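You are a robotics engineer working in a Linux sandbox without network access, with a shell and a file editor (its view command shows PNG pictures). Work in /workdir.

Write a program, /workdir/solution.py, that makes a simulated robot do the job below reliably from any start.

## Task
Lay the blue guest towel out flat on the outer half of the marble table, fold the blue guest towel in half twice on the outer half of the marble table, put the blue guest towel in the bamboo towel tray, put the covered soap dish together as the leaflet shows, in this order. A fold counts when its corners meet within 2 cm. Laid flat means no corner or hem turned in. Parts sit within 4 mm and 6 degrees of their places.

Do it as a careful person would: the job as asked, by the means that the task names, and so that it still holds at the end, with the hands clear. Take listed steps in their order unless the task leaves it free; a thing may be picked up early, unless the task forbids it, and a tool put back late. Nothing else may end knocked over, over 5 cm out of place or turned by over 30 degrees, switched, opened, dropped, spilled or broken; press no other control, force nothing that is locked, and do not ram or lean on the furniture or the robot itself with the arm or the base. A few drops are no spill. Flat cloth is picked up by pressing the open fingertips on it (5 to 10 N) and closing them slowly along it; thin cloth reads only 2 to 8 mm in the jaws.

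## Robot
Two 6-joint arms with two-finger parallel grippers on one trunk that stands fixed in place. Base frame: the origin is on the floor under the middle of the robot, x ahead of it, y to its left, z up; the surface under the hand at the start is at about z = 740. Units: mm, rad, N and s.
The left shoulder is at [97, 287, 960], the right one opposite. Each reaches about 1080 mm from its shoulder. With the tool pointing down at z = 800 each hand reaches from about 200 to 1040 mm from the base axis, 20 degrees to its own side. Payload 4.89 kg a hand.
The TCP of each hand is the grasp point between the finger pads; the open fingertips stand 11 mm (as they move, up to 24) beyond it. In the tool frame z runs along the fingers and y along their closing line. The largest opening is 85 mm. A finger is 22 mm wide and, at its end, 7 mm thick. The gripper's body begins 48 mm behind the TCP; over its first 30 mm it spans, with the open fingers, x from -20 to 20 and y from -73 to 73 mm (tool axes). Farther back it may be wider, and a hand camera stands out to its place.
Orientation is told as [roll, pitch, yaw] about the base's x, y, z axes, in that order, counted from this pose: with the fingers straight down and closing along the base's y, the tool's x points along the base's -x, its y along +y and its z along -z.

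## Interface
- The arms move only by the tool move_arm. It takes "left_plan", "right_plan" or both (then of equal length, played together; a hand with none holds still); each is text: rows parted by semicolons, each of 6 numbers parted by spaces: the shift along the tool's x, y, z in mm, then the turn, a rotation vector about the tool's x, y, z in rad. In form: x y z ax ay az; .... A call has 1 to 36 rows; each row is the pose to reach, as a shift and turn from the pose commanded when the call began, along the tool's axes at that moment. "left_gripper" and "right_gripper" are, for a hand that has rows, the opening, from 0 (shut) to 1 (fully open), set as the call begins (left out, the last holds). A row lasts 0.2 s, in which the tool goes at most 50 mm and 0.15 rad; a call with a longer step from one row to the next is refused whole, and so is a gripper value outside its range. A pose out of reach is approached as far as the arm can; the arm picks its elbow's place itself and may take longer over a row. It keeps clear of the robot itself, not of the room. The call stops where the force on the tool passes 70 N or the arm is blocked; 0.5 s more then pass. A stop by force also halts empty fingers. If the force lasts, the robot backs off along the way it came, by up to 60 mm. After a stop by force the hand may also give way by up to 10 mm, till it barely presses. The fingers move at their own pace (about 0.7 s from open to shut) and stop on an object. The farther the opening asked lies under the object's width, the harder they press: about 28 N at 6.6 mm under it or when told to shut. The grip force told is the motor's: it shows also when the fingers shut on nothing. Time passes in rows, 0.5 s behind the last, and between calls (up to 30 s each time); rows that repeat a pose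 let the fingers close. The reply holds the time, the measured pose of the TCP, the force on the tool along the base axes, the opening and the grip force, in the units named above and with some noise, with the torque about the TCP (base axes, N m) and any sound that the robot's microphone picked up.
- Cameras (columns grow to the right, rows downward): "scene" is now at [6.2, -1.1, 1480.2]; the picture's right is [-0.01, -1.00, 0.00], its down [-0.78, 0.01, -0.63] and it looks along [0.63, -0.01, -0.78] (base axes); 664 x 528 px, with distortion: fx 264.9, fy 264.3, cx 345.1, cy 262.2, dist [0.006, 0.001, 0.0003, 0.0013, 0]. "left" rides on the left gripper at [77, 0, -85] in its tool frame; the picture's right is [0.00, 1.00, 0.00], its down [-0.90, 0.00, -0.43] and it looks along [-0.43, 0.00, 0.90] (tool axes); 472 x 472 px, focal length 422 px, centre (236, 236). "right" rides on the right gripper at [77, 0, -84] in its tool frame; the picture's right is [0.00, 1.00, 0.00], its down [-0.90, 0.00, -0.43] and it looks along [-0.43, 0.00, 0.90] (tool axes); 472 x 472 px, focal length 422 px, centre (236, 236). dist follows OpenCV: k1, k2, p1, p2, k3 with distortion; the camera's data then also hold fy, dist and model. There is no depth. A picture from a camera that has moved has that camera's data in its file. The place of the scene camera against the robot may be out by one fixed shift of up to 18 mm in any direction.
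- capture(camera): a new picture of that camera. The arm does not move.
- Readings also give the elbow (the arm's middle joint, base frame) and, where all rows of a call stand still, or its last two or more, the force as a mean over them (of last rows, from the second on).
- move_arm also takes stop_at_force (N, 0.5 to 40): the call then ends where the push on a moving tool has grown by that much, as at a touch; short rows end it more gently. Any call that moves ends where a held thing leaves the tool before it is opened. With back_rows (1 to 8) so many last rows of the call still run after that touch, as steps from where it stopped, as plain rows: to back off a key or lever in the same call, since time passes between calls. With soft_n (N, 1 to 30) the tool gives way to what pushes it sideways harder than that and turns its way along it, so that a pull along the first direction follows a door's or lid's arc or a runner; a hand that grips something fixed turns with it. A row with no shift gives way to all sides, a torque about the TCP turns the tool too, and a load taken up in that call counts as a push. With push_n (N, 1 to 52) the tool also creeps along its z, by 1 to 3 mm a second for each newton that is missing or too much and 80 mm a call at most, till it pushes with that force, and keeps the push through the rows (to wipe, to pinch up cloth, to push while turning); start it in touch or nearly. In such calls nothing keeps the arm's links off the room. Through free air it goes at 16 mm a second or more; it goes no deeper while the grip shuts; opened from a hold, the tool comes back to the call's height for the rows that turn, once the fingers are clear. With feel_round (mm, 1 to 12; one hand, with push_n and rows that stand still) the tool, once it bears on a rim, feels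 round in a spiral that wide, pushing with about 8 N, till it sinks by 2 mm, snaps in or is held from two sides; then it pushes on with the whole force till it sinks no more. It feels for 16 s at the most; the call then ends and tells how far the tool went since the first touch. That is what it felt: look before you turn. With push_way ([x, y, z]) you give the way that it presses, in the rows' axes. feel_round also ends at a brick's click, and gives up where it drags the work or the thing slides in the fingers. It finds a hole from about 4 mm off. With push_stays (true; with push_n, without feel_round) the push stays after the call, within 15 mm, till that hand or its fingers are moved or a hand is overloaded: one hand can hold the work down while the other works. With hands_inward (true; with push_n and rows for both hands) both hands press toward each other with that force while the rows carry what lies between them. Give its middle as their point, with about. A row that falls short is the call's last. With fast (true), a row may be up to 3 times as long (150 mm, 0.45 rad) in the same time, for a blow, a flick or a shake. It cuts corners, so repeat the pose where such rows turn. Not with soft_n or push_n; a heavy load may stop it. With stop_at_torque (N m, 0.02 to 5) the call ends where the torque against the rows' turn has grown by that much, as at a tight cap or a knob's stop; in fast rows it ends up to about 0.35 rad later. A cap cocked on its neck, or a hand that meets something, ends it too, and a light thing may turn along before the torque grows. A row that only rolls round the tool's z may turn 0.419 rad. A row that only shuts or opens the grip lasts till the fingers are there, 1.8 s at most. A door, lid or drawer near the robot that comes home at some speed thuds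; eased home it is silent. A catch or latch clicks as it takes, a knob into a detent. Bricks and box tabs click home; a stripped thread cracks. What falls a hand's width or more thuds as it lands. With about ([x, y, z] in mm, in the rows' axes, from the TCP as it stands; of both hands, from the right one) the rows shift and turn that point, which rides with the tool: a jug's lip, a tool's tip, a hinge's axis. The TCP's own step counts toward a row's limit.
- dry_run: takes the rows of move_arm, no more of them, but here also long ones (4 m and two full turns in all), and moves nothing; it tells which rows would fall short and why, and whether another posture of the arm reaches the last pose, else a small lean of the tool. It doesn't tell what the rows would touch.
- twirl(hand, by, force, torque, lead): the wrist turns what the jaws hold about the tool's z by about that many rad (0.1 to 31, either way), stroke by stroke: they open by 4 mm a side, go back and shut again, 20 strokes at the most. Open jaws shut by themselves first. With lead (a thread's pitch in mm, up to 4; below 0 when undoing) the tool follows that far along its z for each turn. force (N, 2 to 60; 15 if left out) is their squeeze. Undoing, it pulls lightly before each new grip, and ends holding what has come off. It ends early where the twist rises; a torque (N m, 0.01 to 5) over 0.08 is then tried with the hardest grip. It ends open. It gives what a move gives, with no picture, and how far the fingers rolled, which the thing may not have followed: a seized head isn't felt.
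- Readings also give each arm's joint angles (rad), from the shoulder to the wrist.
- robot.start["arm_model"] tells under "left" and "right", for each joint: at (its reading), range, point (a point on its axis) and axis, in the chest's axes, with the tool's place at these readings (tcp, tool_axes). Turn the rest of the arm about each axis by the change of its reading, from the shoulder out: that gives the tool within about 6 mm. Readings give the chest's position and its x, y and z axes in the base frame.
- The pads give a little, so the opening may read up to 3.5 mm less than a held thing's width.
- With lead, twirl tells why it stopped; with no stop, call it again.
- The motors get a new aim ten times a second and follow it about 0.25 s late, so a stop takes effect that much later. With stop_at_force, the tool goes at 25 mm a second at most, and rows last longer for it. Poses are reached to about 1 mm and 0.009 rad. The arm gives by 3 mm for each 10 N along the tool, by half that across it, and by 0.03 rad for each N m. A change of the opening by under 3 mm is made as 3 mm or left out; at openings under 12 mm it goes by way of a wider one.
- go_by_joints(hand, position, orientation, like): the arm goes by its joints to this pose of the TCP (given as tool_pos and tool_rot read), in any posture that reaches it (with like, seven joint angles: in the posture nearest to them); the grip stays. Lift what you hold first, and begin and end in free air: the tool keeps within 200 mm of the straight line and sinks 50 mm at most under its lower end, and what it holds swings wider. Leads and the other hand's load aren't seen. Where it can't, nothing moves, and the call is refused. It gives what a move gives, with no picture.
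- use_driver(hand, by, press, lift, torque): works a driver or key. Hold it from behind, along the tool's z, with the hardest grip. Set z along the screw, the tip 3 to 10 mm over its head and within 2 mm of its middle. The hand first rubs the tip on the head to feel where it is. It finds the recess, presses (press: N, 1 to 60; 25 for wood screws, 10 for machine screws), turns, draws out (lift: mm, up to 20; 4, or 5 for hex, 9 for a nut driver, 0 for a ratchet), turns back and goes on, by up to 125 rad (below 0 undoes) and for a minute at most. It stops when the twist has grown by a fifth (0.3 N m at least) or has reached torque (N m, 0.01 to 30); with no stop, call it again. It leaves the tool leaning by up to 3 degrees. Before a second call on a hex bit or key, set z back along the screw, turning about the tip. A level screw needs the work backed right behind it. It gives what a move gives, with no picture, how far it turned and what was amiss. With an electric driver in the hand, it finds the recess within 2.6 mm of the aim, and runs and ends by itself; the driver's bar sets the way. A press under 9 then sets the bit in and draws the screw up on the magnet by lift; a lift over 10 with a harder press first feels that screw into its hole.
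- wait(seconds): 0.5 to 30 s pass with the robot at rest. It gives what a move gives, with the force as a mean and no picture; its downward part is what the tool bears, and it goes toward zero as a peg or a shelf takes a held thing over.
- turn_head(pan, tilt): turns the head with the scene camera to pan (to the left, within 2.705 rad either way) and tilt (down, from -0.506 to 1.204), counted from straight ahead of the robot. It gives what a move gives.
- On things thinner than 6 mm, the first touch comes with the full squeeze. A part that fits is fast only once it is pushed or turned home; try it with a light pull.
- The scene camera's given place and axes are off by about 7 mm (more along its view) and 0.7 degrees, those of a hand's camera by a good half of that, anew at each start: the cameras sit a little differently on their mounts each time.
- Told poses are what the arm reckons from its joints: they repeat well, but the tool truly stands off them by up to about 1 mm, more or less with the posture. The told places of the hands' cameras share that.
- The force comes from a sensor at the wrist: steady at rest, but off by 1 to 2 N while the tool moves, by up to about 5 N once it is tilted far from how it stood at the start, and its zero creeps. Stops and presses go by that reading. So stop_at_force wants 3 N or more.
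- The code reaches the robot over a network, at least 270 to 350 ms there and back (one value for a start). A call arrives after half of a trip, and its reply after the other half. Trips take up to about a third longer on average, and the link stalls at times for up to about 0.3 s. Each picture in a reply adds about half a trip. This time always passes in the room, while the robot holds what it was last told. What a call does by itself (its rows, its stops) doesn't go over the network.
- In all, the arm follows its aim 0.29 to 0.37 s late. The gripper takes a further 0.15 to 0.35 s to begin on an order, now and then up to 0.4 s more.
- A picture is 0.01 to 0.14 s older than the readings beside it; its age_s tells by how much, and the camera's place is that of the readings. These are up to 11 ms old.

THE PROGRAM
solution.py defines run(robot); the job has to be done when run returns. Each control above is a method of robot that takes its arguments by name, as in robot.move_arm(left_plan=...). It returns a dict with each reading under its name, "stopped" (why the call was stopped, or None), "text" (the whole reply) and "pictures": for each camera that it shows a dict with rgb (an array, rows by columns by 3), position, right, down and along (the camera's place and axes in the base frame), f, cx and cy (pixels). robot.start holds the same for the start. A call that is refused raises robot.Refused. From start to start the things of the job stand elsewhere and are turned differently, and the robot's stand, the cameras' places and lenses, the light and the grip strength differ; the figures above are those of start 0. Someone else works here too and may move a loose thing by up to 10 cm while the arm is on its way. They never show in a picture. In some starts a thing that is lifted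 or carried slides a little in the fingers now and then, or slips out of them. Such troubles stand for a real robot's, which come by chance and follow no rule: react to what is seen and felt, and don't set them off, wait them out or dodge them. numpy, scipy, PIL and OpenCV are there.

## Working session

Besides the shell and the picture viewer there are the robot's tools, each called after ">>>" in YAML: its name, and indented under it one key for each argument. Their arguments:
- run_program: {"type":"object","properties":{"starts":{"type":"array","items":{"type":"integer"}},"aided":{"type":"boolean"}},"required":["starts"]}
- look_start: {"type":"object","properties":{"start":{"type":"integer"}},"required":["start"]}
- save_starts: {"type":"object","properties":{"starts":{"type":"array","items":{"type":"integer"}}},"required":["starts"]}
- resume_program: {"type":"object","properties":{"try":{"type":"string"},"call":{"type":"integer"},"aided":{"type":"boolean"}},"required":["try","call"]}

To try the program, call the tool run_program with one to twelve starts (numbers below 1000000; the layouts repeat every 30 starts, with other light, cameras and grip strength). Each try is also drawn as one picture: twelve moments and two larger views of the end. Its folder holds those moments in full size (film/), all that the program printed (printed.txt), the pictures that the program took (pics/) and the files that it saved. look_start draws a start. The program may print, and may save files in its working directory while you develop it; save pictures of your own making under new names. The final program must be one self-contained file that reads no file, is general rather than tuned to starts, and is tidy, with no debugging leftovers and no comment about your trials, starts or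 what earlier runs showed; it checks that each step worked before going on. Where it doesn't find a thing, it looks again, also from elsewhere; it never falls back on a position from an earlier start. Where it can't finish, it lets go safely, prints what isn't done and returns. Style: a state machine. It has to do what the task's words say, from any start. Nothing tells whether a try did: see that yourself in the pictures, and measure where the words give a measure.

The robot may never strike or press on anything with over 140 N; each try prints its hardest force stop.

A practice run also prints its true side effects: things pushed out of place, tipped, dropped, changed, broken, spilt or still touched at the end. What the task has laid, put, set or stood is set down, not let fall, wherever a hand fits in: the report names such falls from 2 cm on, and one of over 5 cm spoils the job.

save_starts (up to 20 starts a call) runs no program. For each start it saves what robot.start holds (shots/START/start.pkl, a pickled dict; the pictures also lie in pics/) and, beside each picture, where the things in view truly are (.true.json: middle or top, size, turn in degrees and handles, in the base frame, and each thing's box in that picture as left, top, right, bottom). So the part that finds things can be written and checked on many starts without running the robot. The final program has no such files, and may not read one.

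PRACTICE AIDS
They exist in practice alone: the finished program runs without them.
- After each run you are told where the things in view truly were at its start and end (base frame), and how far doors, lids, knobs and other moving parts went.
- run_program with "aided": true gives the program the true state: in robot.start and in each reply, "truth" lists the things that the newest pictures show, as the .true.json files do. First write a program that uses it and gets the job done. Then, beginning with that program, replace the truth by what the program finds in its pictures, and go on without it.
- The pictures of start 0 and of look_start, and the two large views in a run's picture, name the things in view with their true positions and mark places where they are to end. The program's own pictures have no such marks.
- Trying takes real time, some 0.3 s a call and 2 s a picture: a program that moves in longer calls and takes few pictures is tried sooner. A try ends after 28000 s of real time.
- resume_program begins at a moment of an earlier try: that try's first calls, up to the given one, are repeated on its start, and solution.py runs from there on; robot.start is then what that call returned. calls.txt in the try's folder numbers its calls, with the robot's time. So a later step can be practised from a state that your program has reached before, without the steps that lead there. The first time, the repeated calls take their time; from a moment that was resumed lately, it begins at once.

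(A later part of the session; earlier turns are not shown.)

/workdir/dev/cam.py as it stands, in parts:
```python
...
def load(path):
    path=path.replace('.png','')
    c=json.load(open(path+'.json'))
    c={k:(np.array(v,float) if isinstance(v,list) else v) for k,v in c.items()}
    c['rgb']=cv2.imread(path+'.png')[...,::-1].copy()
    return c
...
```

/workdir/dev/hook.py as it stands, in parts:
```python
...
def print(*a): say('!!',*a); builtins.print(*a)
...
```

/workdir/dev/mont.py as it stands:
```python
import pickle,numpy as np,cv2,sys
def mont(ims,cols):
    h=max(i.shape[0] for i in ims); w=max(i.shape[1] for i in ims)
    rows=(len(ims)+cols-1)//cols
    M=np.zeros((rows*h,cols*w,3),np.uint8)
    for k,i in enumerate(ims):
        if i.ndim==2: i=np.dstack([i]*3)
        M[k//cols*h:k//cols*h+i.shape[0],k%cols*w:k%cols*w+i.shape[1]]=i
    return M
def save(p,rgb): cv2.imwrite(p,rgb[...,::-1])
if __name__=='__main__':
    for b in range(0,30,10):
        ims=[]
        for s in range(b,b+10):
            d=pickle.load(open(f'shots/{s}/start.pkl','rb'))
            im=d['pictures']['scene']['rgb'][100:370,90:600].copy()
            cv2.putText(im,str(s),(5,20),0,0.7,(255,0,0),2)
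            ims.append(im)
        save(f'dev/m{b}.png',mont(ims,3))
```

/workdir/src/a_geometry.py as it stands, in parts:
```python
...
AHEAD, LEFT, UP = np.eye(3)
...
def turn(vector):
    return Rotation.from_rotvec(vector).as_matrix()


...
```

```bash
cd /workdir && for s in 5 21; do echo == $s; sed -n '/find_dish/,$p' runs/011_start$s/log.txt | cut -c1-190 | head -90; done
```

```text
== 5
find_dish (call 6)
    7   9.1  6 r [ 420.3 -268.6 1020.1] F[0 0 0] w85.2  
    8  10.6  2 l [ 434.9  455.  1250.2] F[ 0  1 -1] w85.2  
   10  14.6 11 l [621.1 420.1 875.5] F[0 0 0] w85.2  
   12  16.9  3 l [622.3 455.3 880.4] F[ 0  0 -1] w85.2  
    fit DISH [571.1 455.4 758.1] yaw 90.2 tilt 1.9 q 1.00 d [0.2 2.3 0.8]
fetch_part (call 13)
   14  20.1  8 l [427.5 537.7 875.7] F[0 0 0] w85.2  
    fit GRID [403.9 487.7 758. ] yaw 55.0 tilt 4.0 q 0.85 d [-0.   1.2  0.6]
   16  22.4  3 l [403.2 489.3 867.4] F[0 0 0] w85.2  
    fit GRID [404.2 487.9 757.6] yaw 55.0 tilt 3.4 q 0.70 d [ 0.3 -0.1 -0.5]
   18  25.2  2 l [405.8 485.2 816.3] F[0 1 0] w72.4  
   19  27.6  7 l [403.9 486.9 782. ] F[ 0  1 -1] w72.4 stop_at_force 
   20  29.4  1 l [404.  486.9 782.4] F[1 0 0] w56.4  
place_part (call 20)
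   21  33.4 15 l [571.1 454.9 813.4] F[0 0 0] w56.4  
    fit GRID [570.6 455.  788.1] yaw 90.3 tilt 1.2 q 0.57 d [ 0.2 -0.4 -1.3]
    fit DISH [570.6 456.8 758.2] yaw 89.9 tilt 1.9 q 0.95 d [1.4 0.5 0. ]
   23  35.3  1 l [572.6 455.  809. ] F[0 1 0] w56.4  
   24  38.4 10 l [573.5 455.7 791.5] F[0 0 0] w56.4 stop_at_force stopped in row 10 (left hand): the force on the tool changed by as much as was asked; the commanded pose now l
   25  40.0  1 l [573.5 455.7 791.6] F[0 0 0] w66.0  
   26  41.4  2 l [575.9 456.2 821.1] F[ 0  0 -1] w66.0  
check_part (call 26)
   27  43.0  3 l [570.4 473.4 879.8] F[0 0 0] w84.8  
    fit GRID [572.2 455.5 767.4] yaw 90.1 tilt 2.3 q 0.71 d [ 0.1 -0.8  3.3]
    fit DISH [570.7 456.1 758.1] yaw 89.9 tilt 1.9 q 0.99 d [0.7 0.4 0. ]
fetch_part (call 28)
   29  46.1  7 l [489.5 406.2 870.5] F[1 1 0] w84.8  
    fit SOAP [463.1 357.2 759.3] yaw -45.7 tilt 1.7 q 0.97 d [-1.4 -0.3  0.5]
   31  48.3  3 l [462.  356.8 861.1] F[0 0 0] w84.8  
    fit SOAP [463.5 357.2 757.8] yaw -46.2 tilt 1.1 q 0.77 d [ 0.2  0.2 -1.5]
   33  50.4  2 l [463.8 357.1 809.3] F[0 0 0] w62.0  
   34  52.8  7 l [463.  357.  773.7] F[0 0 0] w62.0 stop_at_force 
   35  54.5  1 l [463.2 356.9 774.2] F[0 0 1] w48.8  
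place_part (call 35)
   36  57.7 11 l [572.3 479.5 828.8] F[0 0 0] w48.8  
    fit SOAP [572.2 479.  812.9] yaw -1.5 tilt 8.5 q 0.95 d [-0.  -0.4  0.5]
    fit DISH [570.6 455.7 758.3] yaw 89.9 tilt 1.9 q 1.00 d [-0.4  0.1  0.1]
   38  59.7  2 l [570.1 479.8 809.9] F[ 0  0 -1] w48.8  
   39  61.2  5 l [570.3 479.8 809.6] F[-1  0  0] w48.8 stop_at_force stopped in row 3 (left hand): the force on the tool changed by as much as was asked; the commanded pose now li
   40  64.2 10 l [463.1 358.  789.1] F[1 0 0] w48.8  
   41  66.9  8 l [463.4 358.  774.5] F[0 0 0] w48.8 stop_at_force stopped in row 8 (left hand): the force on the tool changed by as much as was asked; the commanded pose now li
   42  68.5  1 l [463.4 358.  774.6] F[0 0 0] w62.0  
   43  70.1  3 l [464.6 357.2 819.8] F[0 0 0] w62.0  
find_dish (call 43)
   44  71.4  1 r [ 419.8 -268.1 1019.9] F[0 0 0] w85.2  
   45  72.7  2 l [464.  357.3 880.3] F[0 0 0] w62.0  
   46  75.7 10 l [ 434.   455.2 1249.5] F[0 0 0] w85.2  
   48  79.7 11 l [619.4 422.9 875.9] F[0 1 0] w85.2  
   50  81.9  3 l [621.9 456.1 879.9] F[ 0  0 -1] w85.2  
    fit DISH [570.7 455.6 758.6] yaw 90.2 tilt 0.9 q 1.00 d [-1.   2.1  1.7]
fetch_part (call 51)
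   52  84.8  7 l [487.5 408.8 869.6] F[ 0  0 -1] w85.2  
    fit SOAP [462.5 357.8 760.3] yaw -46.1 tilt 1.6 q 0.92 d [-0.4 -1.4  1.7]
   54  87.0  3 l [462.2 357.3 861.3] F[0 1 0] w85.2  
    fit SOAP [462.9 357.7 759.4] yaw -45.5 tilt 9.0 q 0.83 d [ 0.3  0.1 -0.9]
   56  89.1  2 l [466.9 351.3 810.5] F[0 1 0] w62.0  
   57  91.5  7 l [463.3 355.3 775.9] F[0 0 0] w62.0 stop_at_force 
   58  93.3  1 l [463.3 355.1 776.2] F[0 1 0] w46.8  
place_part (call 58)
   59  96.5 11 l [570.6 479.  829.1] F[ 0  1 -1] w46.8  
    fit SOAP [570.5 479.5 812. ] yaw -0.4 tilt 3.4 q 1.00 d [-0.1  0.6 -0.8]
    fit DISH [570.3 455.6 758.7] yaw 90.0 tilt 0.9 q 1.00 d [-0.   0.4  0. ]
   61  98.5  2 l [570.4 478.3 811.5] F[1 0 0] w46.4  
   62 100.0  5 l [570.7 478.  810.3] F[0 0 0] w46.4 stop_at_force stopped in row 3 (left hand): the force on the tool changed by as much as was asked; the commanded pose now li
   63 103.0 10 l [464.2 355.4 790.6] F[0 0 0] w46.4  
   64 105.8  8 l [464.8 355.5 776.2] F[1 0 0] w46.4 stop_at_force stopped in row 8 (left hand): the force on the tool changed by as much as was asked; the commanded pose now li
   65 107.4  1 l [464.8 355.5 776.2] F[1 0 0] w62.0  
   66 109.0  3 l [468.6 350.  820.8] F[-1  1 -1] w62.0  
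find_dish (call 66)
   67 110.2  1 r [ 419.8 -268.1 1019.9] F[ 0 -1  0] w85.2  
   68 111.7  2 l [469.2 350.8 879.8] F[0 1 0] w62.0  
   69 115.0 11 l [ 434.   517.1 1249.3] F[0 0 0] w85.2  
   71 118.9 11 l [621.1 420.8 876.1] F[0 1 0] w85.2  
   73 121.1  3 l [621.4 455.8 880.4] F[0 0 0] w85.2  
    fit DISH [570.5 455.5 758.7] yaw 90.2 tilt 1.1 q 1.00 d [-0.3  2.2  1.7]
fetch_part (call 74)
   75 124.0  7 l [489.2 409.7 870. ] F[1 1 0] w85.2  
    fit SOAP [463.5 358.4 760. ] yaw -47.3 tilt 1.7 q 0.95 d [-0.4 -1.2  1.3]
   77 126.2  3 l [462.3 358.  861.4] F[0 0 0] w85.2  
    fit SOAP [463.7 358.3 759.7] yaw -46.5 tilt 8.8 q 0.75 d [ 0.2  0.  -0.3]
   79 128.8  2 l [468.4 351.4 810.1] F[0 0 0] w62.0  
   80 131.4  7 l [465.2 355.8 775.6] F[0 0 0] w62.0 stop_at_force 
   81 133.1  1 l [465.2 356.  775.8] F[0 0 0] w46.8  
place_part (call 81)
   82 136.3 11 l [570.7 479.2 828.6] F[1 0 0] w46.8  
    fit SOAP [570.6 479.3 811.7] yaw -0.5 tilt 3.2 q 1.00 d [-0.1  0.2 -0.5]
    fit DISH [570.4 455.7 758.7] yaw 90.0 tilt 1.1 q 1.00 d [ 0.2  0.2 -0. ]
   84 138.2  2 l [570.1 479.  812.2] F[ 0  0 -1] w46.8  
   85 139.9  5 l [570.3 479.2 810. ] F[0 0 0] w46.8 stop_at_force stopped in row 4 (left hand): the force on the tool changed by as much as was asked; the commanded pose now li
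== 21
find_dish (call 6)
    7   9.5  6 r [ 469.4 -173.4 1020.2] F[0 1 0] w85.2  
    8  11.1  3 l [ 484.4  557.1 1250. ] F[0 0 0] w85.2  
   10  15.2 11 l [675.3 522.1 875.1] F[ 1 -1  0] w85.2  
   12  17.4  3 l [677.2 556.9 879.2] F[1 0 0] w85.2  
    fit DISH [628.3 557.8 749.3] yaw 90.1 tilt 3.3 q 0.43 d [ 1.5 -1.  -7.2]
find_dish (call 13)
   14  19.3  1 r [ 469.4 -173.3 1020.4] F[0 0 0] w85.2  
   15  22.5 11 l [ 484.8  555.7 1249.9] F[0 0 0] w85.2  
   17  26.6 11 l [677.4 522.2 875.7] F[ 1 -1  0] w85.2  
   19  28.8  3 l [676.5 557.5 880.3] F[ 1 -1  0] w85.2  
    fit DISH [628.4 557.8 749.8] yaw 90.2 tilt 2.7 q 0.42 d [ 0.6 -0.9 -6.7]
find_dish (call 20)
   21  30.6  1 r [ 469.4 -173.3 1020.4] F[0 0 0] w85.2  
   22  33.8 11 l [ 486.2  614.6 1250. ] F[0 0 0] w85.2  
   24  37.9 11 l [675.9 523.3 874.8] F[ 1 -1  0] w85.2  
   26  40.1  3 l [677.1 557.3 879.6] F[0 0 0] w85.2  
    fit DISH [628.4 557.6 749.6] yaw 90.2 tilt 2.7 q 0.40 d [ 1.  -0.9 -7.1]
find_dish (call 27)
   28  41.9  1 r [ 469.4 -173.4 1020.4] F[0 0 0] w85.2  
   29  45.1 11 l [ 485.5  496.6 1250.2] F[0 0 0] w85.2  
   31  49.2 11 l [675.8 524.2 876.1] F[ 1 -1  1] w85.2  
   33  51.4  3 l [677.3 557.6 881. ] F[ 0 -1 -1] w85.2  
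    fit DISH [628.1 557.6 749.5] yaw 90.1 tilt 2.9 q 0.41 d [ 0.4 -0.8 -8. ]
find_dish (call 34)
   35  53.3  1 r [ 469.4 -173.4 1020.4] F[0 0 0] w85.2  
   36  56.5 11 l [ 484.8  556.6 1248.9] F[0 0 0] w85.2  
   38  60.6 11 l [676.  524.8 875.8] F[ 1 -1  0] w85.2  
   40  62.8  3 l [677.6 557.3 879.5] F[0 0 0] w85.2  
    fit DISH [628.4 557.8 749.6] yaw 90.2 tilt 2.3 q 0.41 d [ 0.5 -0.9 -6.9]
find_dish (call 41)
   42  64.6  1 r [ 469.4 -173.4 1020.4] F[0 0 0] w85.2  
   43  67.8 11 l [ 486.3  556.4 1250.8] F[0 0 0] w85.2  
   45  71.8 11 l [677.6 524.7 875.3] F[ 2 -1  0] w85.2  
   47  74.0  3 l [677.3 557.  879.6] F[ 0 -1  0] w85.2  
    fit DISH [628.2 557.8 749.5] yaw 90.2 tilt 3.0 q 0.42 d [ 0.3 -0.7 -7.1]
find_dish (call 48)
!! Giving up: could not find the soap dish
   49  75.8  1 l [677.  557.2 898.7] F[1 0 0] w85.2  
finish (call 49)
   50  77.3  2 l [677.  557.1 949.3] F[0 0 0] w85.2  
!! Not done: put the soap dish together
wall 407
```

View /workdir/start0/pics/000_scene.png

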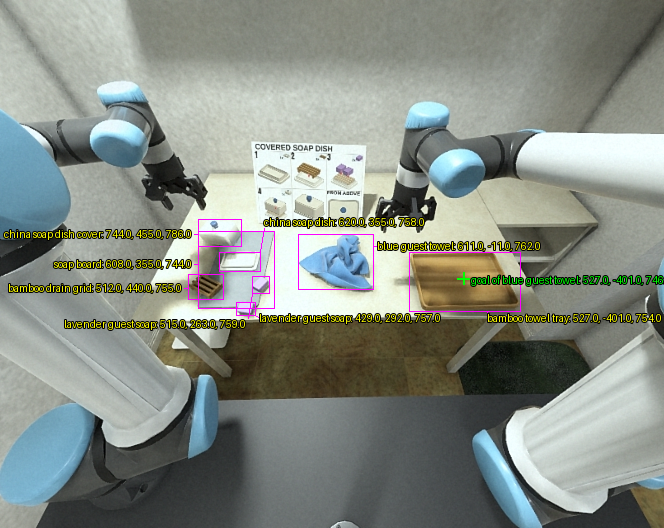

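```bash
cd /workdir && ls shots | wc -l; ls shots/0/pics; cat > dev/t11.py <<'EOF'
import cv2,numpy as np,json,glob
ims=[]
for s in range(30):
    im=cv2.imread(f'/workdir/shots/{s}/pics/000_scene.png'); J=json.load(open(f'/workdir/shots/{s}/pics/000_scene.json'))
    T=json.load(open(f'/workdir/shots/{s}/pics/000_scene.true.json'))['things']
    b=[t for t in T if t['name']=='soap board'][0]['centre']; tx,ty=b[0]+5,b[1]-355
    c=J.get('camera',J)
    P=np.array([tx+330,ty+60,850.])-np.array(c['position']); R=np.array([c['right'],c['down'],c['along']]); q=R@P
    u=int(c['cx']+c['f']*q[0]/q[2]); v=int(c['cy']+c['f']*q[1]/q[2])
    cr=im[max(v-55,0):max(v-55,0)+110,u-85:u+85]; cr=cv2.resize(cr,None,fx=1.8,fy=1.8,interpolation=cv2.INTER_CUBIC); cv2.putText(cr,str(s),(2,14),0,.5,(0,0,255),2); ims.append(cr)
cv2.imwrite('/workdir/dev/a.png',np.vstack([np.hstack(ims[i:i+5]) for i in range(0,30,5)]))
EOF
python3 dev/t11.py
```

```text
30
000_left.json
000_left.png
000_left.true.json
000_right.json
000_right.png
000_right.true.json
000_scene.json
000_scene.png
000_scene.true.json
```

View /workdir/dev/a.png

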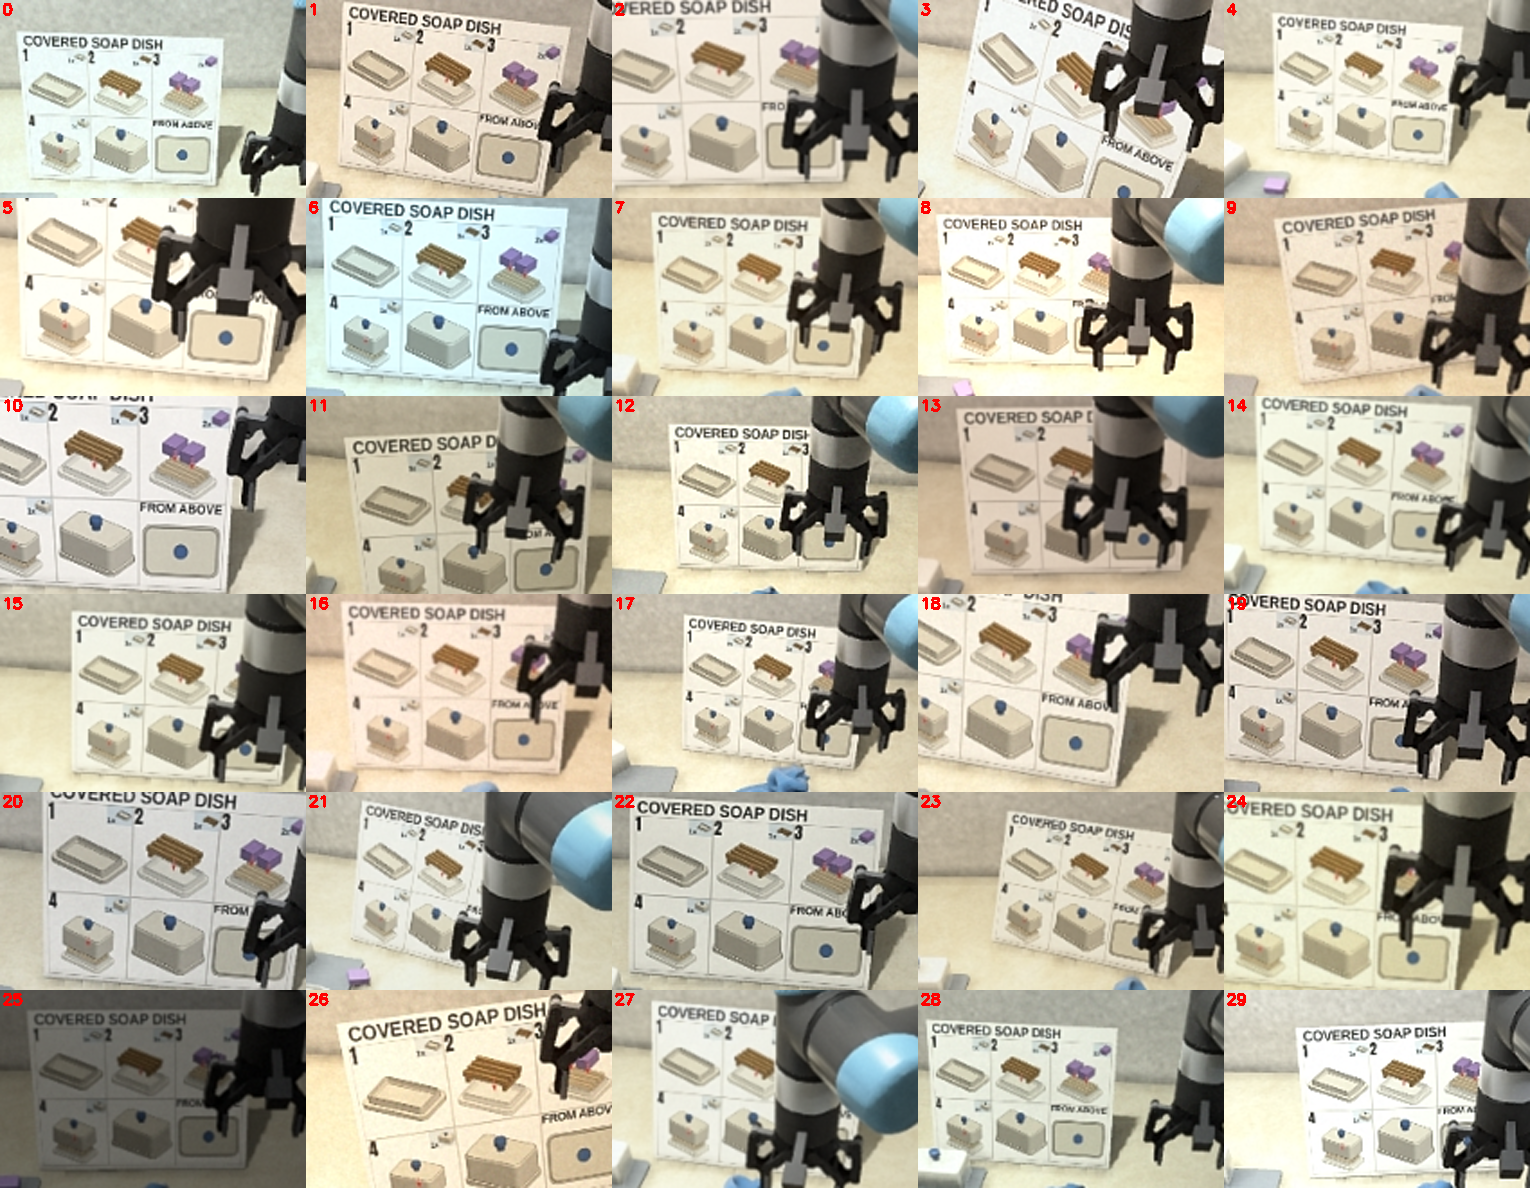

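```bash
cd /workdir && sed -n '/find_dish/,$p' runs/011_start8/log.txt | cut -c1-230 | head -60; ls runs/011_start8; cat runs/011_start8/printed.txt | head -20
```

```text
find_dish (call 6)
    7   9.2  6 r [ 515.7 -316.1 1020. ] F[-1  0  0] w85.0  
    8  10.7  2 l [ 530.9  401.  1250.2] F[0 0 0] w85.0  
   10  14.7 11 l [720.3 368.4 877.5] F[-1  0  0] w85.0  
   12  16.8  3 l [720.3 400.6 881.6] F[0 0 0] w85.0  
    fit DISH [671.2 403.3 758. ] yaw 89.9 tilt 2.0 q 0.98 d [ 2.4  0.3 -0.1]
fetch_part (call 13)
   14  19.6  6 l [548.2 541.8 873.2] F[1 0 0] w85.0  
    fit GRID [524.5 494.9 755.8] yaw 16.3 tilt 11.2 q 0.63 d [1.3 0.9 2.3]
   16  21.7  3 l [524.2 493.5 864.9] F[1 0 0] w85.0  
    fit GRID [524.5 494.5 757.2] yaw 16.0 tilt 18.2 q 0.73 d [-0.1 -0.6  1.3]
   18  23.9  3 l [520.8 513.1 813.3] F[0 1 0] w72.4  
   19  26.3  7 l [522.4 502.7 780.5] F[0 1 1] w72.4 stop_at_force 
   20  28.1  1 l [522.3 502.8 780.6] F[0 1 1] w56.3  
place_part (call 20)
   21  30.8 14 l [619.8 437.7 815.2] F[0 1 0] w46.5  stopped in row 9 (left hand): the held thing left the tool; the commanded pose is now the measured one
!! Interrupted: stopped in row 9 (left hand): the held thing left the tool; the commanded pose is now the measured one
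recover (call 21)
   22  32.2  2 l [619.9 437.9 900.1] F[0 0 0] w46.5  
look_for_part (call 22)
   23  35.2 10 l [ 531.6  402.1 1249.7] F[1 0 1] w85.0  
fetch_part (call 24)
   25  38.9 10 l [610.  508.7 877.6] F[0 0 1] w85.0  
    fit GRID [587.  459.2 763.6] yaw 48.1 tilt 3.9 q 0.82 d [2.3 1.8 5.4]
   27  41.0  3 l [586.  459.7 872.9] F[0 0 0] w85.0  
    fit GRID [587.9 458.6 760.4] yaw 48.1 tilt 3.2 q 0.64 d [ 0.1 -1.3 -3.1]
   29  42.9  2 l [587.1 461.9 820.2] F[0 0 1] w72.4  
   30  45.3  7 l [587.1 460.6 784.6] F[0 0 0] w72.4 stop_at_force 
   31  47.1  1 l [587.  460.6 784.7] F[0 0 0] w56.7  
place_part (call 31)
   32  50.1 10 l [671.6 403.5 814.2] F[0 0 1] w46.5  stopped in row 10 (left hand): the held thing left the tool; the commanded pose is now the measured one
!! Interrupted: stopped in row 10 (left hand): the held thing left the tool; the commanded pose is now the measured one
recover (call 32)
   33  51.5  2 l [671.7 403.6 899.5] F[0 0 0] w46.5  
look_for_part (call 33)
   34  55.1 13 l [ 532.1  402.  1249.8] F[1 0 0] w85.0  
fetch_part (call 35)
   36  59.4 13 l [694.1 452.6 877.6] F[0 0 1] w85.0  
    fit GRID [669.  406.7 764.5] yaw -89.1 tilt 2.9 q 0.68 d [-4.  -1.8  6.8]
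   38  61.5  3 l [669.2 406.7 873.5] F[0 0 0] w85.0  
    fit GRID [669.5 407.4 768.2] yaw -89.7 tilt 3.8 q 0.59 d [-0.6  0.3  3.7]
   40  63.4  2 l [671.6 404.4 827.1] F[0 0 0] w72.4  
   41  65.8  7 l [669.6 406.1 792.7] F[0 0 1] w72.4 stop_at_force 
   42  67.4  1 l [669.5 406.1 792.9] F[0 0 1] w56.3  
place_part (call 42)
   43  69.4  5 l [671.3 403.3 814.6] F[0 0 0] w56.3  
    fit GRID [671.  402.3 786.9] yaw -90.5 tilt 2.9 q 0.54 d [ 0.6  0.3 -3.6]
    fit DISH [671.2 402.9 758.1] yaw 89.7 tilt 2.0 q 1.00 d [-0.5 -0.   0.1]
   45  71.1  1 l [672.9 403.3 810.7] F[0 0 0] w56.3  
   46  74.1 10 l [673.1 403.1 793.4] F[0 0 1] w56.3 stop_at_force stopped in row 10 (left hand): the force on the tool changed by as much as was asked; the commanded pose now l
   47  75.8  1 l [673.1 403.1 793.5] F[0 0 1] w66.1  
   48  77.2  2 l [674.3 401.6 823.1] F[0 0 0] w66.1  
check_part (call 48)
   49  78.8  3 l [671.2 385.3 880.5] F[0 1 0] w85.0  
    fit GRID [671.9 403.7 767.3] yaw 89.5 tilt 0.8 q 0.72 d [ 0.3 -0.3  3.3]
    fit DISH [671.  403.3 758.1] yaw 89.8 tilt 2.0 q 0.98 d [-0.   0.2  0. ]
fetch_part (call 50)
   51  81.3  5 l [554.9 430.4 870.3] F[0 0 1] w85.0  
    fit SOAP [530.6 384.  760.6] yaw -153.2 tilt 3.7 q 0.69 d [-2.4 -2.8  1.1]
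   53  83.4  3 l [530.2 383.4 861.9] F[0 0 0] w85.0  
calls.txt
film
film.png
log.pkl
log.txt
pics
printed.txt
solution.py
Interrupted: stopped in row 9 (left hand): the held thing left the tool; the commanded pose is now the measured one
Interrupted: stopped in row 10 (left hand): the held thing left the tool; the commanded pose is now the measured one
Giving up: could not find the second soap
Not done: put the soap dish together
```

```bash
cd /workdir && cat dev/cam.py; ls runs/003* runs/004*; cat dev/reg1.py | head -20; grep -n "23.5\|leaflet" dev/*.py | head
```

```text
import json,cv2,numpy as np,pickle
def load(path):
    path=path.replace('.png','')
    c=json.load(open(path+'.json'))
    c={k:(np.array(v,float) if isinstance(v,list) else v) for k,v in c.items()}
    c['rgb']=cv2.imread(path+'.png')[...,::-1].copy()
    return c
def project(c,P):
    d=np.asarray(P,float)-c['position']
    z=d@c['along']; x=d@c['right']/z; y=d@c['down']/z
    if c.get('dist') is not None:
        k1,k2,p1,p2,k3=c['dist']; r=x*x+y*y; s=1+k1*r+k2*r*r+k3*r**3
        x,y=x*s+2*p1*x*y+p2*(r+2*x*x),y*s+p1*(r+2*y*y)+2*p2*x*y
    return np.stack([c['cx']+c['f']*x,c['cy']+c.get('fy',c['f'])*y],-1)
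def ortho(c,x0,x1,y0,y1,z,res=1.):
    X,Y=np.meshgrid(np.arange(x1,x0,-res),np.arange(y1,y0,-res),indexing='ij')
    uv=project(c,np.stack([X,Y,np.full_like(X,z)],-1)).astype(np.float32)
    return cv2.remap(c['rgb'],uv[...,0]-.5,uv[...,1]-.5,cv2.INTER_LINEAR)
import glob,sys
sys.path.insert(0,'/workdir/dev')
from mont import mont,save
def logs(run):
    out={}
    for f in sorted(glob.glob(f'/workdir/runs/{run}_start*/log.pkl'),key=lambda f:int(f.split('start')[1].split('/')[0].split('_')[0])):
        out[int(f.split('start')[1].split('/')[0].split('_')[0])]=pickle.load(open(f,'rb'))
    return out
def get(L,tag,cam,k=0): return [e for e in L if e['tag']==tag and e['cam']==cam][k]
def thing(e,name): return [t for t in e['truth'] if t['name']==name]
def label(im,s): im=np.ascontiguousarray(im).copy(); cv2.putText(im,str(s),(4,16),0,.55,(255,0,0),2); return im
runs/003_start0:
calls.txt
film
film.png
pics
printed.txt
solution.py

runs/004_start0:
calls.txt
film
film.png
pics
printed.txt
solution.py
import re,sys,numpy as np,glob
np.set_printoptions(precision=1,suppress=True,linewidth=200)
num=lambda s:[float(x) for x in re.findall(r'-?\d+\.?\d*',s)]
for f in sorted(glob.glob(f'/workdir/runs/{sys.argv[1]}_start*/log.txt')):
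    T=open(f).read()
    if 'RESULT F1' not in T: continue
    seg=T[T.rfind('fold_lengthwise (',0,T.index('RESULT F1')):T.index('RESULT F1')+100].split('\n')
    g=lambda k:[l for l in seg if k in l]
    c=np.array(num(g('NOTE corners')[0])).reshape(2,2,3); end=np.array(num(g('NOTE end')[0])).reshape(2,3); r=num(g('RESULT F1')[0])[1:13]; r=np.array(r).reshape(4,3)
    for k,h in enumerate(('left','right')):
        s0=num(g(h+' S0')[0])[1:]; s1=num(g(h+' S1')[0])[1:]; st=num(g(h+' strip')[0])
        L=np.linalg.norm(c[k,0]-c[k,1]); top=r[k]+r[2+k]
        print(f.split('start')[1][:-8].rjust(2),h[0],'L %.0f raw %.0f real %.0f  raw+L-298-real %5.1f | S1-S0 %.0f base-S1 %5.1f %5.1f | lat real %.1f | width %.0f err'%(L,s0[4],end[k,0]-top[0],s0[4]+L-298-end[k,0]+top[0],s1[0]-s0[0],r[2+k,0]-s1[0],r[2+k,1]-s1[1],(top[1]-end[k,1])*(1-2*k),st[-1]),r[k])
dev/base2.py:84:def tipl(w): return np.interp(w,[0,30,50,60,70,85],[24,23.5,21,19,16,11])
dev/exp4.py:82:def tipl(w): return np.interp(w,[0,30,50,60,70,85],[24,23.5,21,19,16,11])
dev/exp5.py:84:def tipl(w): return np.interp(w,[0,30,50,60,70,85],[24,23.5,21,19,16,11])
```

```bash
cd /workdir && ls runs/003_start0/pics runs/004_start0/pics | grep png | tr '\n' ' '; ls dev/*.png; cat runs/003_start0/solution.py | head -60
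```

```text
000_left.png 000_right.png 000_scene.png 002_scene.png 004_right.png 007_right.png 009_right.png 012_right.png 014_right.png 018_left.png 020_left.png 023_left.png 025_left.png 028_left.png 030_left.png 033_left.png 000_left.png 000_right.png 000_scene.png 006_left.png 009_left.png 011_left.png 017_right.png 020_right.png 022_right.png 024_scene.png 026_scene.png 027_left.png 028_right.png dev/a.png
dev/b.png
dev/m0.png
dev/m10.png
dev/m20.png
import numpy as np, cv2, time, pickle
from scipy.spatial.transform import Rotation as Rot, Slerp
R0=np.diag([-1.,1.,-1.])
def orient(yaw=0.,pitch=0.,roll=0.):
    return Rot.from_euler('xyz',[roll,pitch,yaw]).as_matrix()@R0
class Rig:
    def __init__(s,robot):
        s.r=robot; s.last=robot.start; s.cmd={}
        for h in ('left','right'): s.sync(h)
    def pose(s,h):
        r=s.last[h+'_tool_rot']
        return np.array(s.last[h+'_tool_pos'],float),orient(r[2],r[1],r[0])
    def sync(s,h): s.cmd[h]=s.pose(h)
    def rows(s,h,path):
        p0,Q=s.cmd[h]
        return '; '.join(' '.join('%.4f'%v for v in np.r_[Q.T@(p-p0),Rot.from_matrix(Q.T@R).as_rotvec()]) for p,R in path)
    def play(s,paths,grip=None,**kw):
        a=dict(kw)
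        for h,p in paths.items(): a[h+'_plan']=s.rows(h,p)
        for h,g in (grip or {}).items(): a[h+'_gripper']=g
        s.last=s.r.move_arm(**a)
        for h,p in paths.items():
            if s.last['stopped'] or 'push_n' in kw: s.sync(h)
            else: s.cmd[h]=p[-1]
        return s.last
    def go(s,goals,grip=None,step=45.,turn=.14,hold=0,**kw):
        n=1
        G={}
        for h,(p,R) in goals.items():
            p0,Q=s.cmd[h]
            if R is None: R=Q
            G[h]=(np.array(p,float),R)
            n=max(n,int(np.ceil(np.linalg.norm(G[h][0]-p0)/step)),int(np.ceil(Rot.from_matrix(Q.T@R).magnitude()/turn)))
        paths={}
        for h,(p,R) in G.items():
            p0,Q=s.cmd[h]; v=Rot.from_matrix(Q.T@R).as_rotvec()
            paths[h]=[(p0+(p-p0)*k/n,Q@Rot.from_rotvec(v*k/n).as_matrix()) for k in range(1,n+1)]+[(p,R)]*hold
        for k in range(0,n+hold,36):
            out=s.play({h:p[k:k+36] for h,p in paths.items()},grip,**kw)
            if out['stopped']: break
        return out
    def look(s,c):
        s.last=s.r.capture(camera=c); return s.last['pictures'][c]
def find(tr,name): return [t for t in tr if t['name']==name]
def run(robot):
    g=Rig(robot)
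    tr=robot.start['truth']
    print(type(tr), tr)
    t=time.time()
    o=g.go({'left':([450,520,1150],orient()),'right':([450,-400,1150],orient())})
    print(time.time()-t,o['text'],list(o['pictures']),o.keys())
    t=time.time(); g.look('scene'); print(time.time()-t, g.last['text'], g.last['truth'])
    o=g.go({'right':([680,40,1000],orient(0,-0.6))}); print(o['text'])
    g.look('right')
    o=g.go({'right':([730,140,960],orient(0,-0.6))}); print(o['text'])
    g.look('right')
    o=g.go({'right':([730,-20,960],orient(0,-0.6))}); print(o['text'])
    g.look('right')
    o=g.go({'right':([600,-10,1050],orient(0,0.2))}); print(o['text'])
    g.look('right')
```

```bash
cd /workdir && python3 -c "
import cv2,numpy as np
ims=[cv2.imread('runs/003_start0/pics/%s_right.png'%n) for n in ('004','007','009')]
cv2.imwrite('dev/a.png',np.hstack(ims))"
```

```text
(no output)
```

View /workdir/dev/a.png

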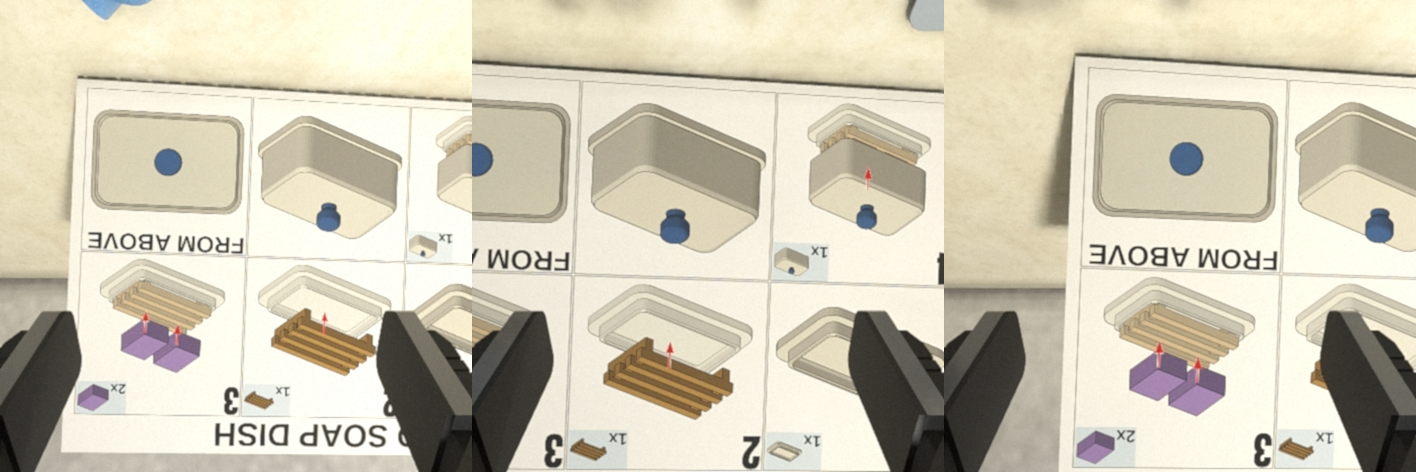

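```bash
cd /workdir && python3 -c "
import cv2,numpy as np
im=cv2.imread('runs/003_start0/pics/009_right.png')
cr=im[40:472,110:400]; cr=cv2.resize(cr,None,fx=3,fy=3,interpolation=cv2.INTER_CUBIC)
cv2.imwrite('dev/a.png',cr)"
```

```text
(no output)
```

View /workdir/dev/a.png

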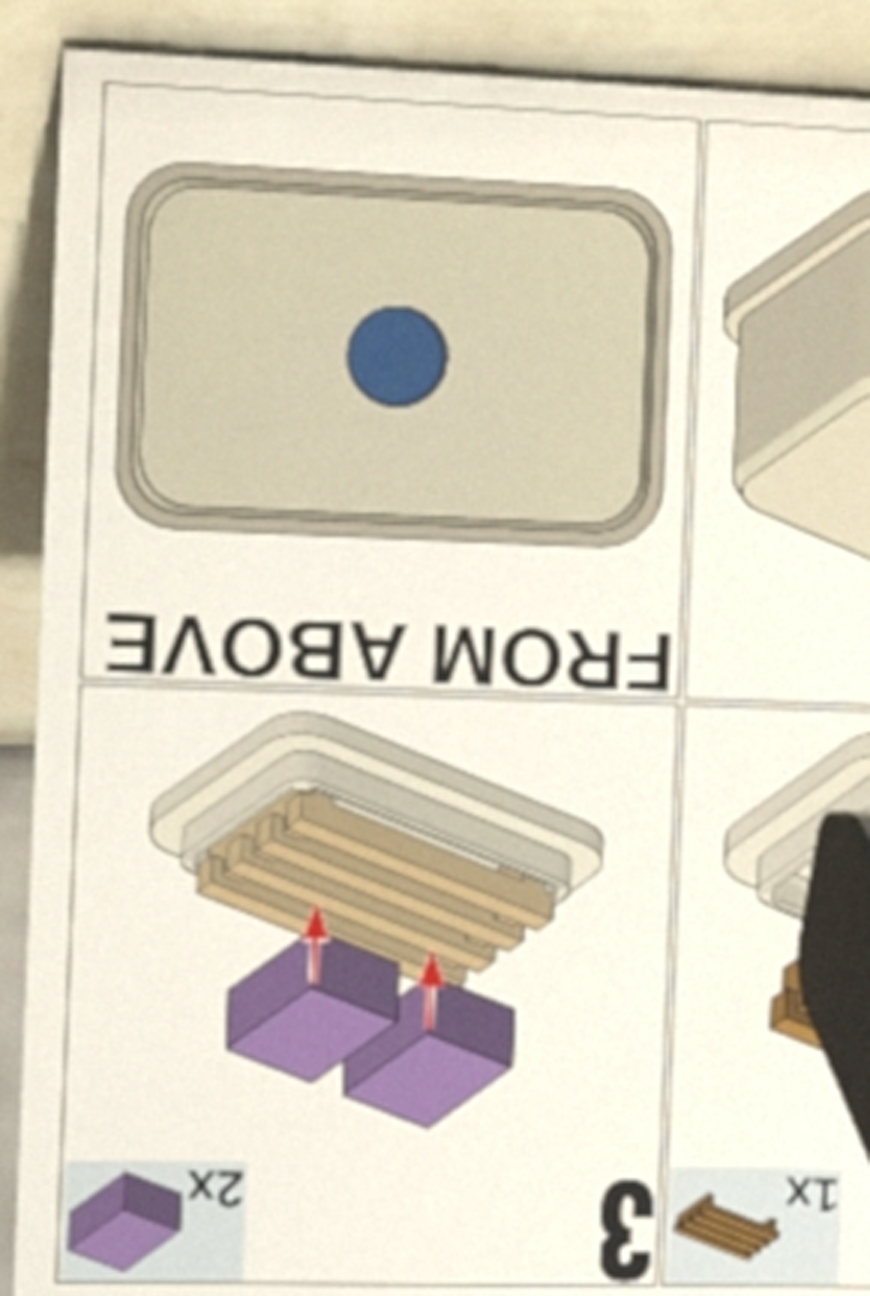

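```bash
cd /workdir/dev && cat > t12.py <<'EOF'
from lib import *
import json
def rect(c,yaw,L,W,n=40):
    t=np.linspace(-1,1,n); P=np.vstack([np.c_[t*L/2,t*0+s*W/2] for s in(-1,1)]+[np.c_[t*0+s*L/2,t*W/2] for s in(-1,1)])
    return np.asarray(c)[:2]+P@turn(yaw*UP)[:2,:2].T
def gap(A,B): return np.linalg.norm(A[:,None]-B[None],axis=2).min()
for s in range(30):
    T=json.load(open(f'/workdir/shots/{s}/pics/000_scene.true.json'))['things']
    P=[t for t in T if t['name'] in('bamboo drain grid','lavender guest soap','china soap dish cover','china soap dish')]
    R=[rect(t['centre'],np.radians(t['yaw']),*t['size'][:2]) for t in P]; out=[]
    for i,t in enumerate(P):
        if 'grid' in t['name'] or 'guest' in t['name']:
            F=rect(t['centre'],np.radians(t['yaw']),*((22,56+16+16) if 'grid' in t['name'] else (46+16+16,22)))
            out.append('%s tilt %2d gap %3.0f fing %3.0f'%(t['name'][-4:],t['tilt'],min(gap(R[i],R[j]) for j in range(len(P)) if j!=i),min(gap(F,R[j]) for j in range(len(P)) if j!=i)))
        elif 'cover' in t['name']: out.append('cover tilt %d gap %3.0f at %s'%(t['tilt'],min(gap(R[i],R[j]) for j in range(len(P)) if j!=i),t['centre'][:2]))
    print(s,' | '.join(out))
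EOF
python3 t12.py
```

```text
0 grid tilt  5 gap  38 fing  23 | soap tilt 18 gap  44 fing  50 | soap tilt  0 gap  42 fing  32 | cover tilt 6 gap  27 at [744.0, 455.0]
1 grid tilt  5 gap  21 fing  57 | soap tilt  0 gap  41 fing  30 | soap tilt  0 gap  31 fing  36 | cover tilt 0 gap  31 at [783.0, 505.0]
2 grid tilt  0 gap  66 fing  58 | soap tilt 15 gap  36 fing  38 | soap tilt 14 gap  36 fing  42 | cover tilt 0 gap  31 at [733.0, 405.0]
3 soap tilt 15 gap  38 fing  40 | soap tilt  0 gap  38 fing  41 | cover tilt 0 gap  31 at [633.0, 555.0]
4 grid tilt  5 gap  15 fing   0 | soap tilt 13 gap  51 fing  46 | soap tilt  0 gap  39 fing  45 | cover tilt 0 gap  23 at [759.0, 468.0]
5 grid tilt  0 gap  71 fing  72 | soap tilt 16 gap  51 fing  57 | soap tilt 18 gap  21 fing  26 | cover tilt 5 gap  54 at [738.0, 530.0]
6 grid tilt  5 gap  51 fing  72 | soap tilt  0 gap  34 fing  40 | soap tilt  0 gap  31 fing  33 | cover tilt 6 gap  88 at [840.0, 537.0]
7 grid tilt  5 gap  16 fing  51 | soap tilt  0 gap  25 fing  12 | soap tilt  0 gap  25 fing  31 | cover tilt 0 gap  31 at [683.0, 505.0]
8 grid tilt 14 gap  50 fing  44 | soap tilt  0 gap  60 fing  57 | soap tilt  0 gap  37 fing  42 | cover tilt 5 gap  30 at [808.0, 489.0]
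9 grid tilt  0 gap  62 fing  80 | soap tilt 14 gap  25 fing  14 | soap tilt  0 gap  25 fing  30 | cover tilt 0 gap  22 at [798.0, 515.0]
10 grid tilt  0 gap  22 fing  22 | soap tilt  0 gap  29 fing  25 | soap tilt  0 gap  24 fing   8 | cover tilt 0 gap  31 at [633.0, 405.0]
11 grid tilt  5 gap  35 fing  19 | soap tilt 18 gap  66 fing  60 | soap tilt  0 gap  35 fing  35 | cover tilt 0 gap  31 at [683.0, 505.0]
12 grid tilt 10 gap  46 fing  41 | soap tilt  0 gap  47 fing  32 | soap tilt  0 gap  47 fing  53 | cover tilt 5 gap  40 at [766.0, 551.0]
13 grid tilt  5 gap  48 fing  78 | soap tilt  0 gap  56 fing  51 | soap tilt  0 gap  21 fing  20 | cover tilt 0 gap  31 at [733.0, 505.0]
14 grid tilt  0 gap  35 fing  57 | soap tilt 12 gap  25 fing  16 | soap tilt  0 gap  25 fing  31 | cover tilt 0 gap  31 at [733.0, 505.0]
15 grid tilt  5 gap  36 fing  21 | soap tilt  0 gap  41 fing  46 | soap tilt  0 gap  19 fing  23 | cover tilt 0 gap  33 at [842.0, 571.0]
16 grid tilt  0 gap  24 fing  38 | soap tilt 15 gap  59 fing  46 | soap tilt  0 gap  31 fing  29 | cover tilt 0 gap  31 at [733.0, 455.0]
17 grid tilt  5 gap  35 fing  47 | soap tilt  0 gap  35 fing  19 | soap tilt 16 gap  40 fing  27 | cover tilt 5 gap  52 at [834.0, 490.0]
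18 grid tilt  5 gap  28 fing  13 | soap tilt  0 gap  38 fing  23 | soap tilt  0 gap  31 fing  24 | cover tilt 0 gap  31 at [683.0, 405.0]
19 grid tilt  5 gap  57 fing  52 | soap tilt  0 gap  48 fing  53 | soap tilt 13 gap  48 fing  46 | cover tilt 0 gap  20 at [776.0, 484.0]
20 grid tilt  5 gap  49 fing  41 | soap tilt 16 gap  48 fing  32 | soap tilt  0 gap  13 fing   1 | cover tilt 6 gap  91 at [793.0, 589.0]
21 grid tilt  5 gap  15 fing  12 | soap tilt 13 gap  46 fing  37 | soap tilt 12 gap  37 fing  23 | cover tilt 0 gap  21 at [742.0, 640.0]
22 grid tilt  0 gap  55 fing  72 | soap tilt 14 gap  41 fing  41 | soap tilt  0 gap  31 fing  36 | cover tilt 0 gap  31 at [733.0, 405.0]
23 grid tilt  5 gap  24 fing  55 | soap tilt  0 gap  24 fing   9 | soap tilt  0 gap  31 fing  34 | cover tilt 0 gap  31 at [833.0, 405.0]
24 grid tilt  0 gap  15 fing  21 | soap tilt  0 gap  38 fing  25 | soap tilt  0 gap  17 fing  19 | cover tilt 5 gap  38 at [665.0, 528.0]
25 grid tilt  5 gap  52 fing  58 | soap tilt  0 gap  44 fing  29 | soap tilt  0 gap  67 fing  55 | cover tilt 5 gap  39 at [863.0, 438.0]
26 grid tilt 14 gap  16 fing  55 | soap tilt  0 gap  57 fing  63 | soap tilt  0 gap  21 fing  27 | cover tilt 4 gap  59 at [682.0, 491.0]
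27 grid tilt  0 gap  31 fing  31 | soap tilt  0 gap  29 fing  31 | soap tilt  0 gap  29 fing  30 | cover tilt 0 gap  31 at [683.0, 505.0]
28 grid tilt 12 gap  27 fing  64 | soap tilt 13 gap 121 fing 117 | soap tilt 17 gap  18 fing  22 | cover tilt 0 gap  31 at [783.0, 455.0]
29 grid tilt  0 gap  43 fing  72 | soap tilt  0 gap  44 fing  29 | soap tilt  0 gap  22 fing   6 | cover tilt 6 gap  49 at [851.0, 478.0]
```

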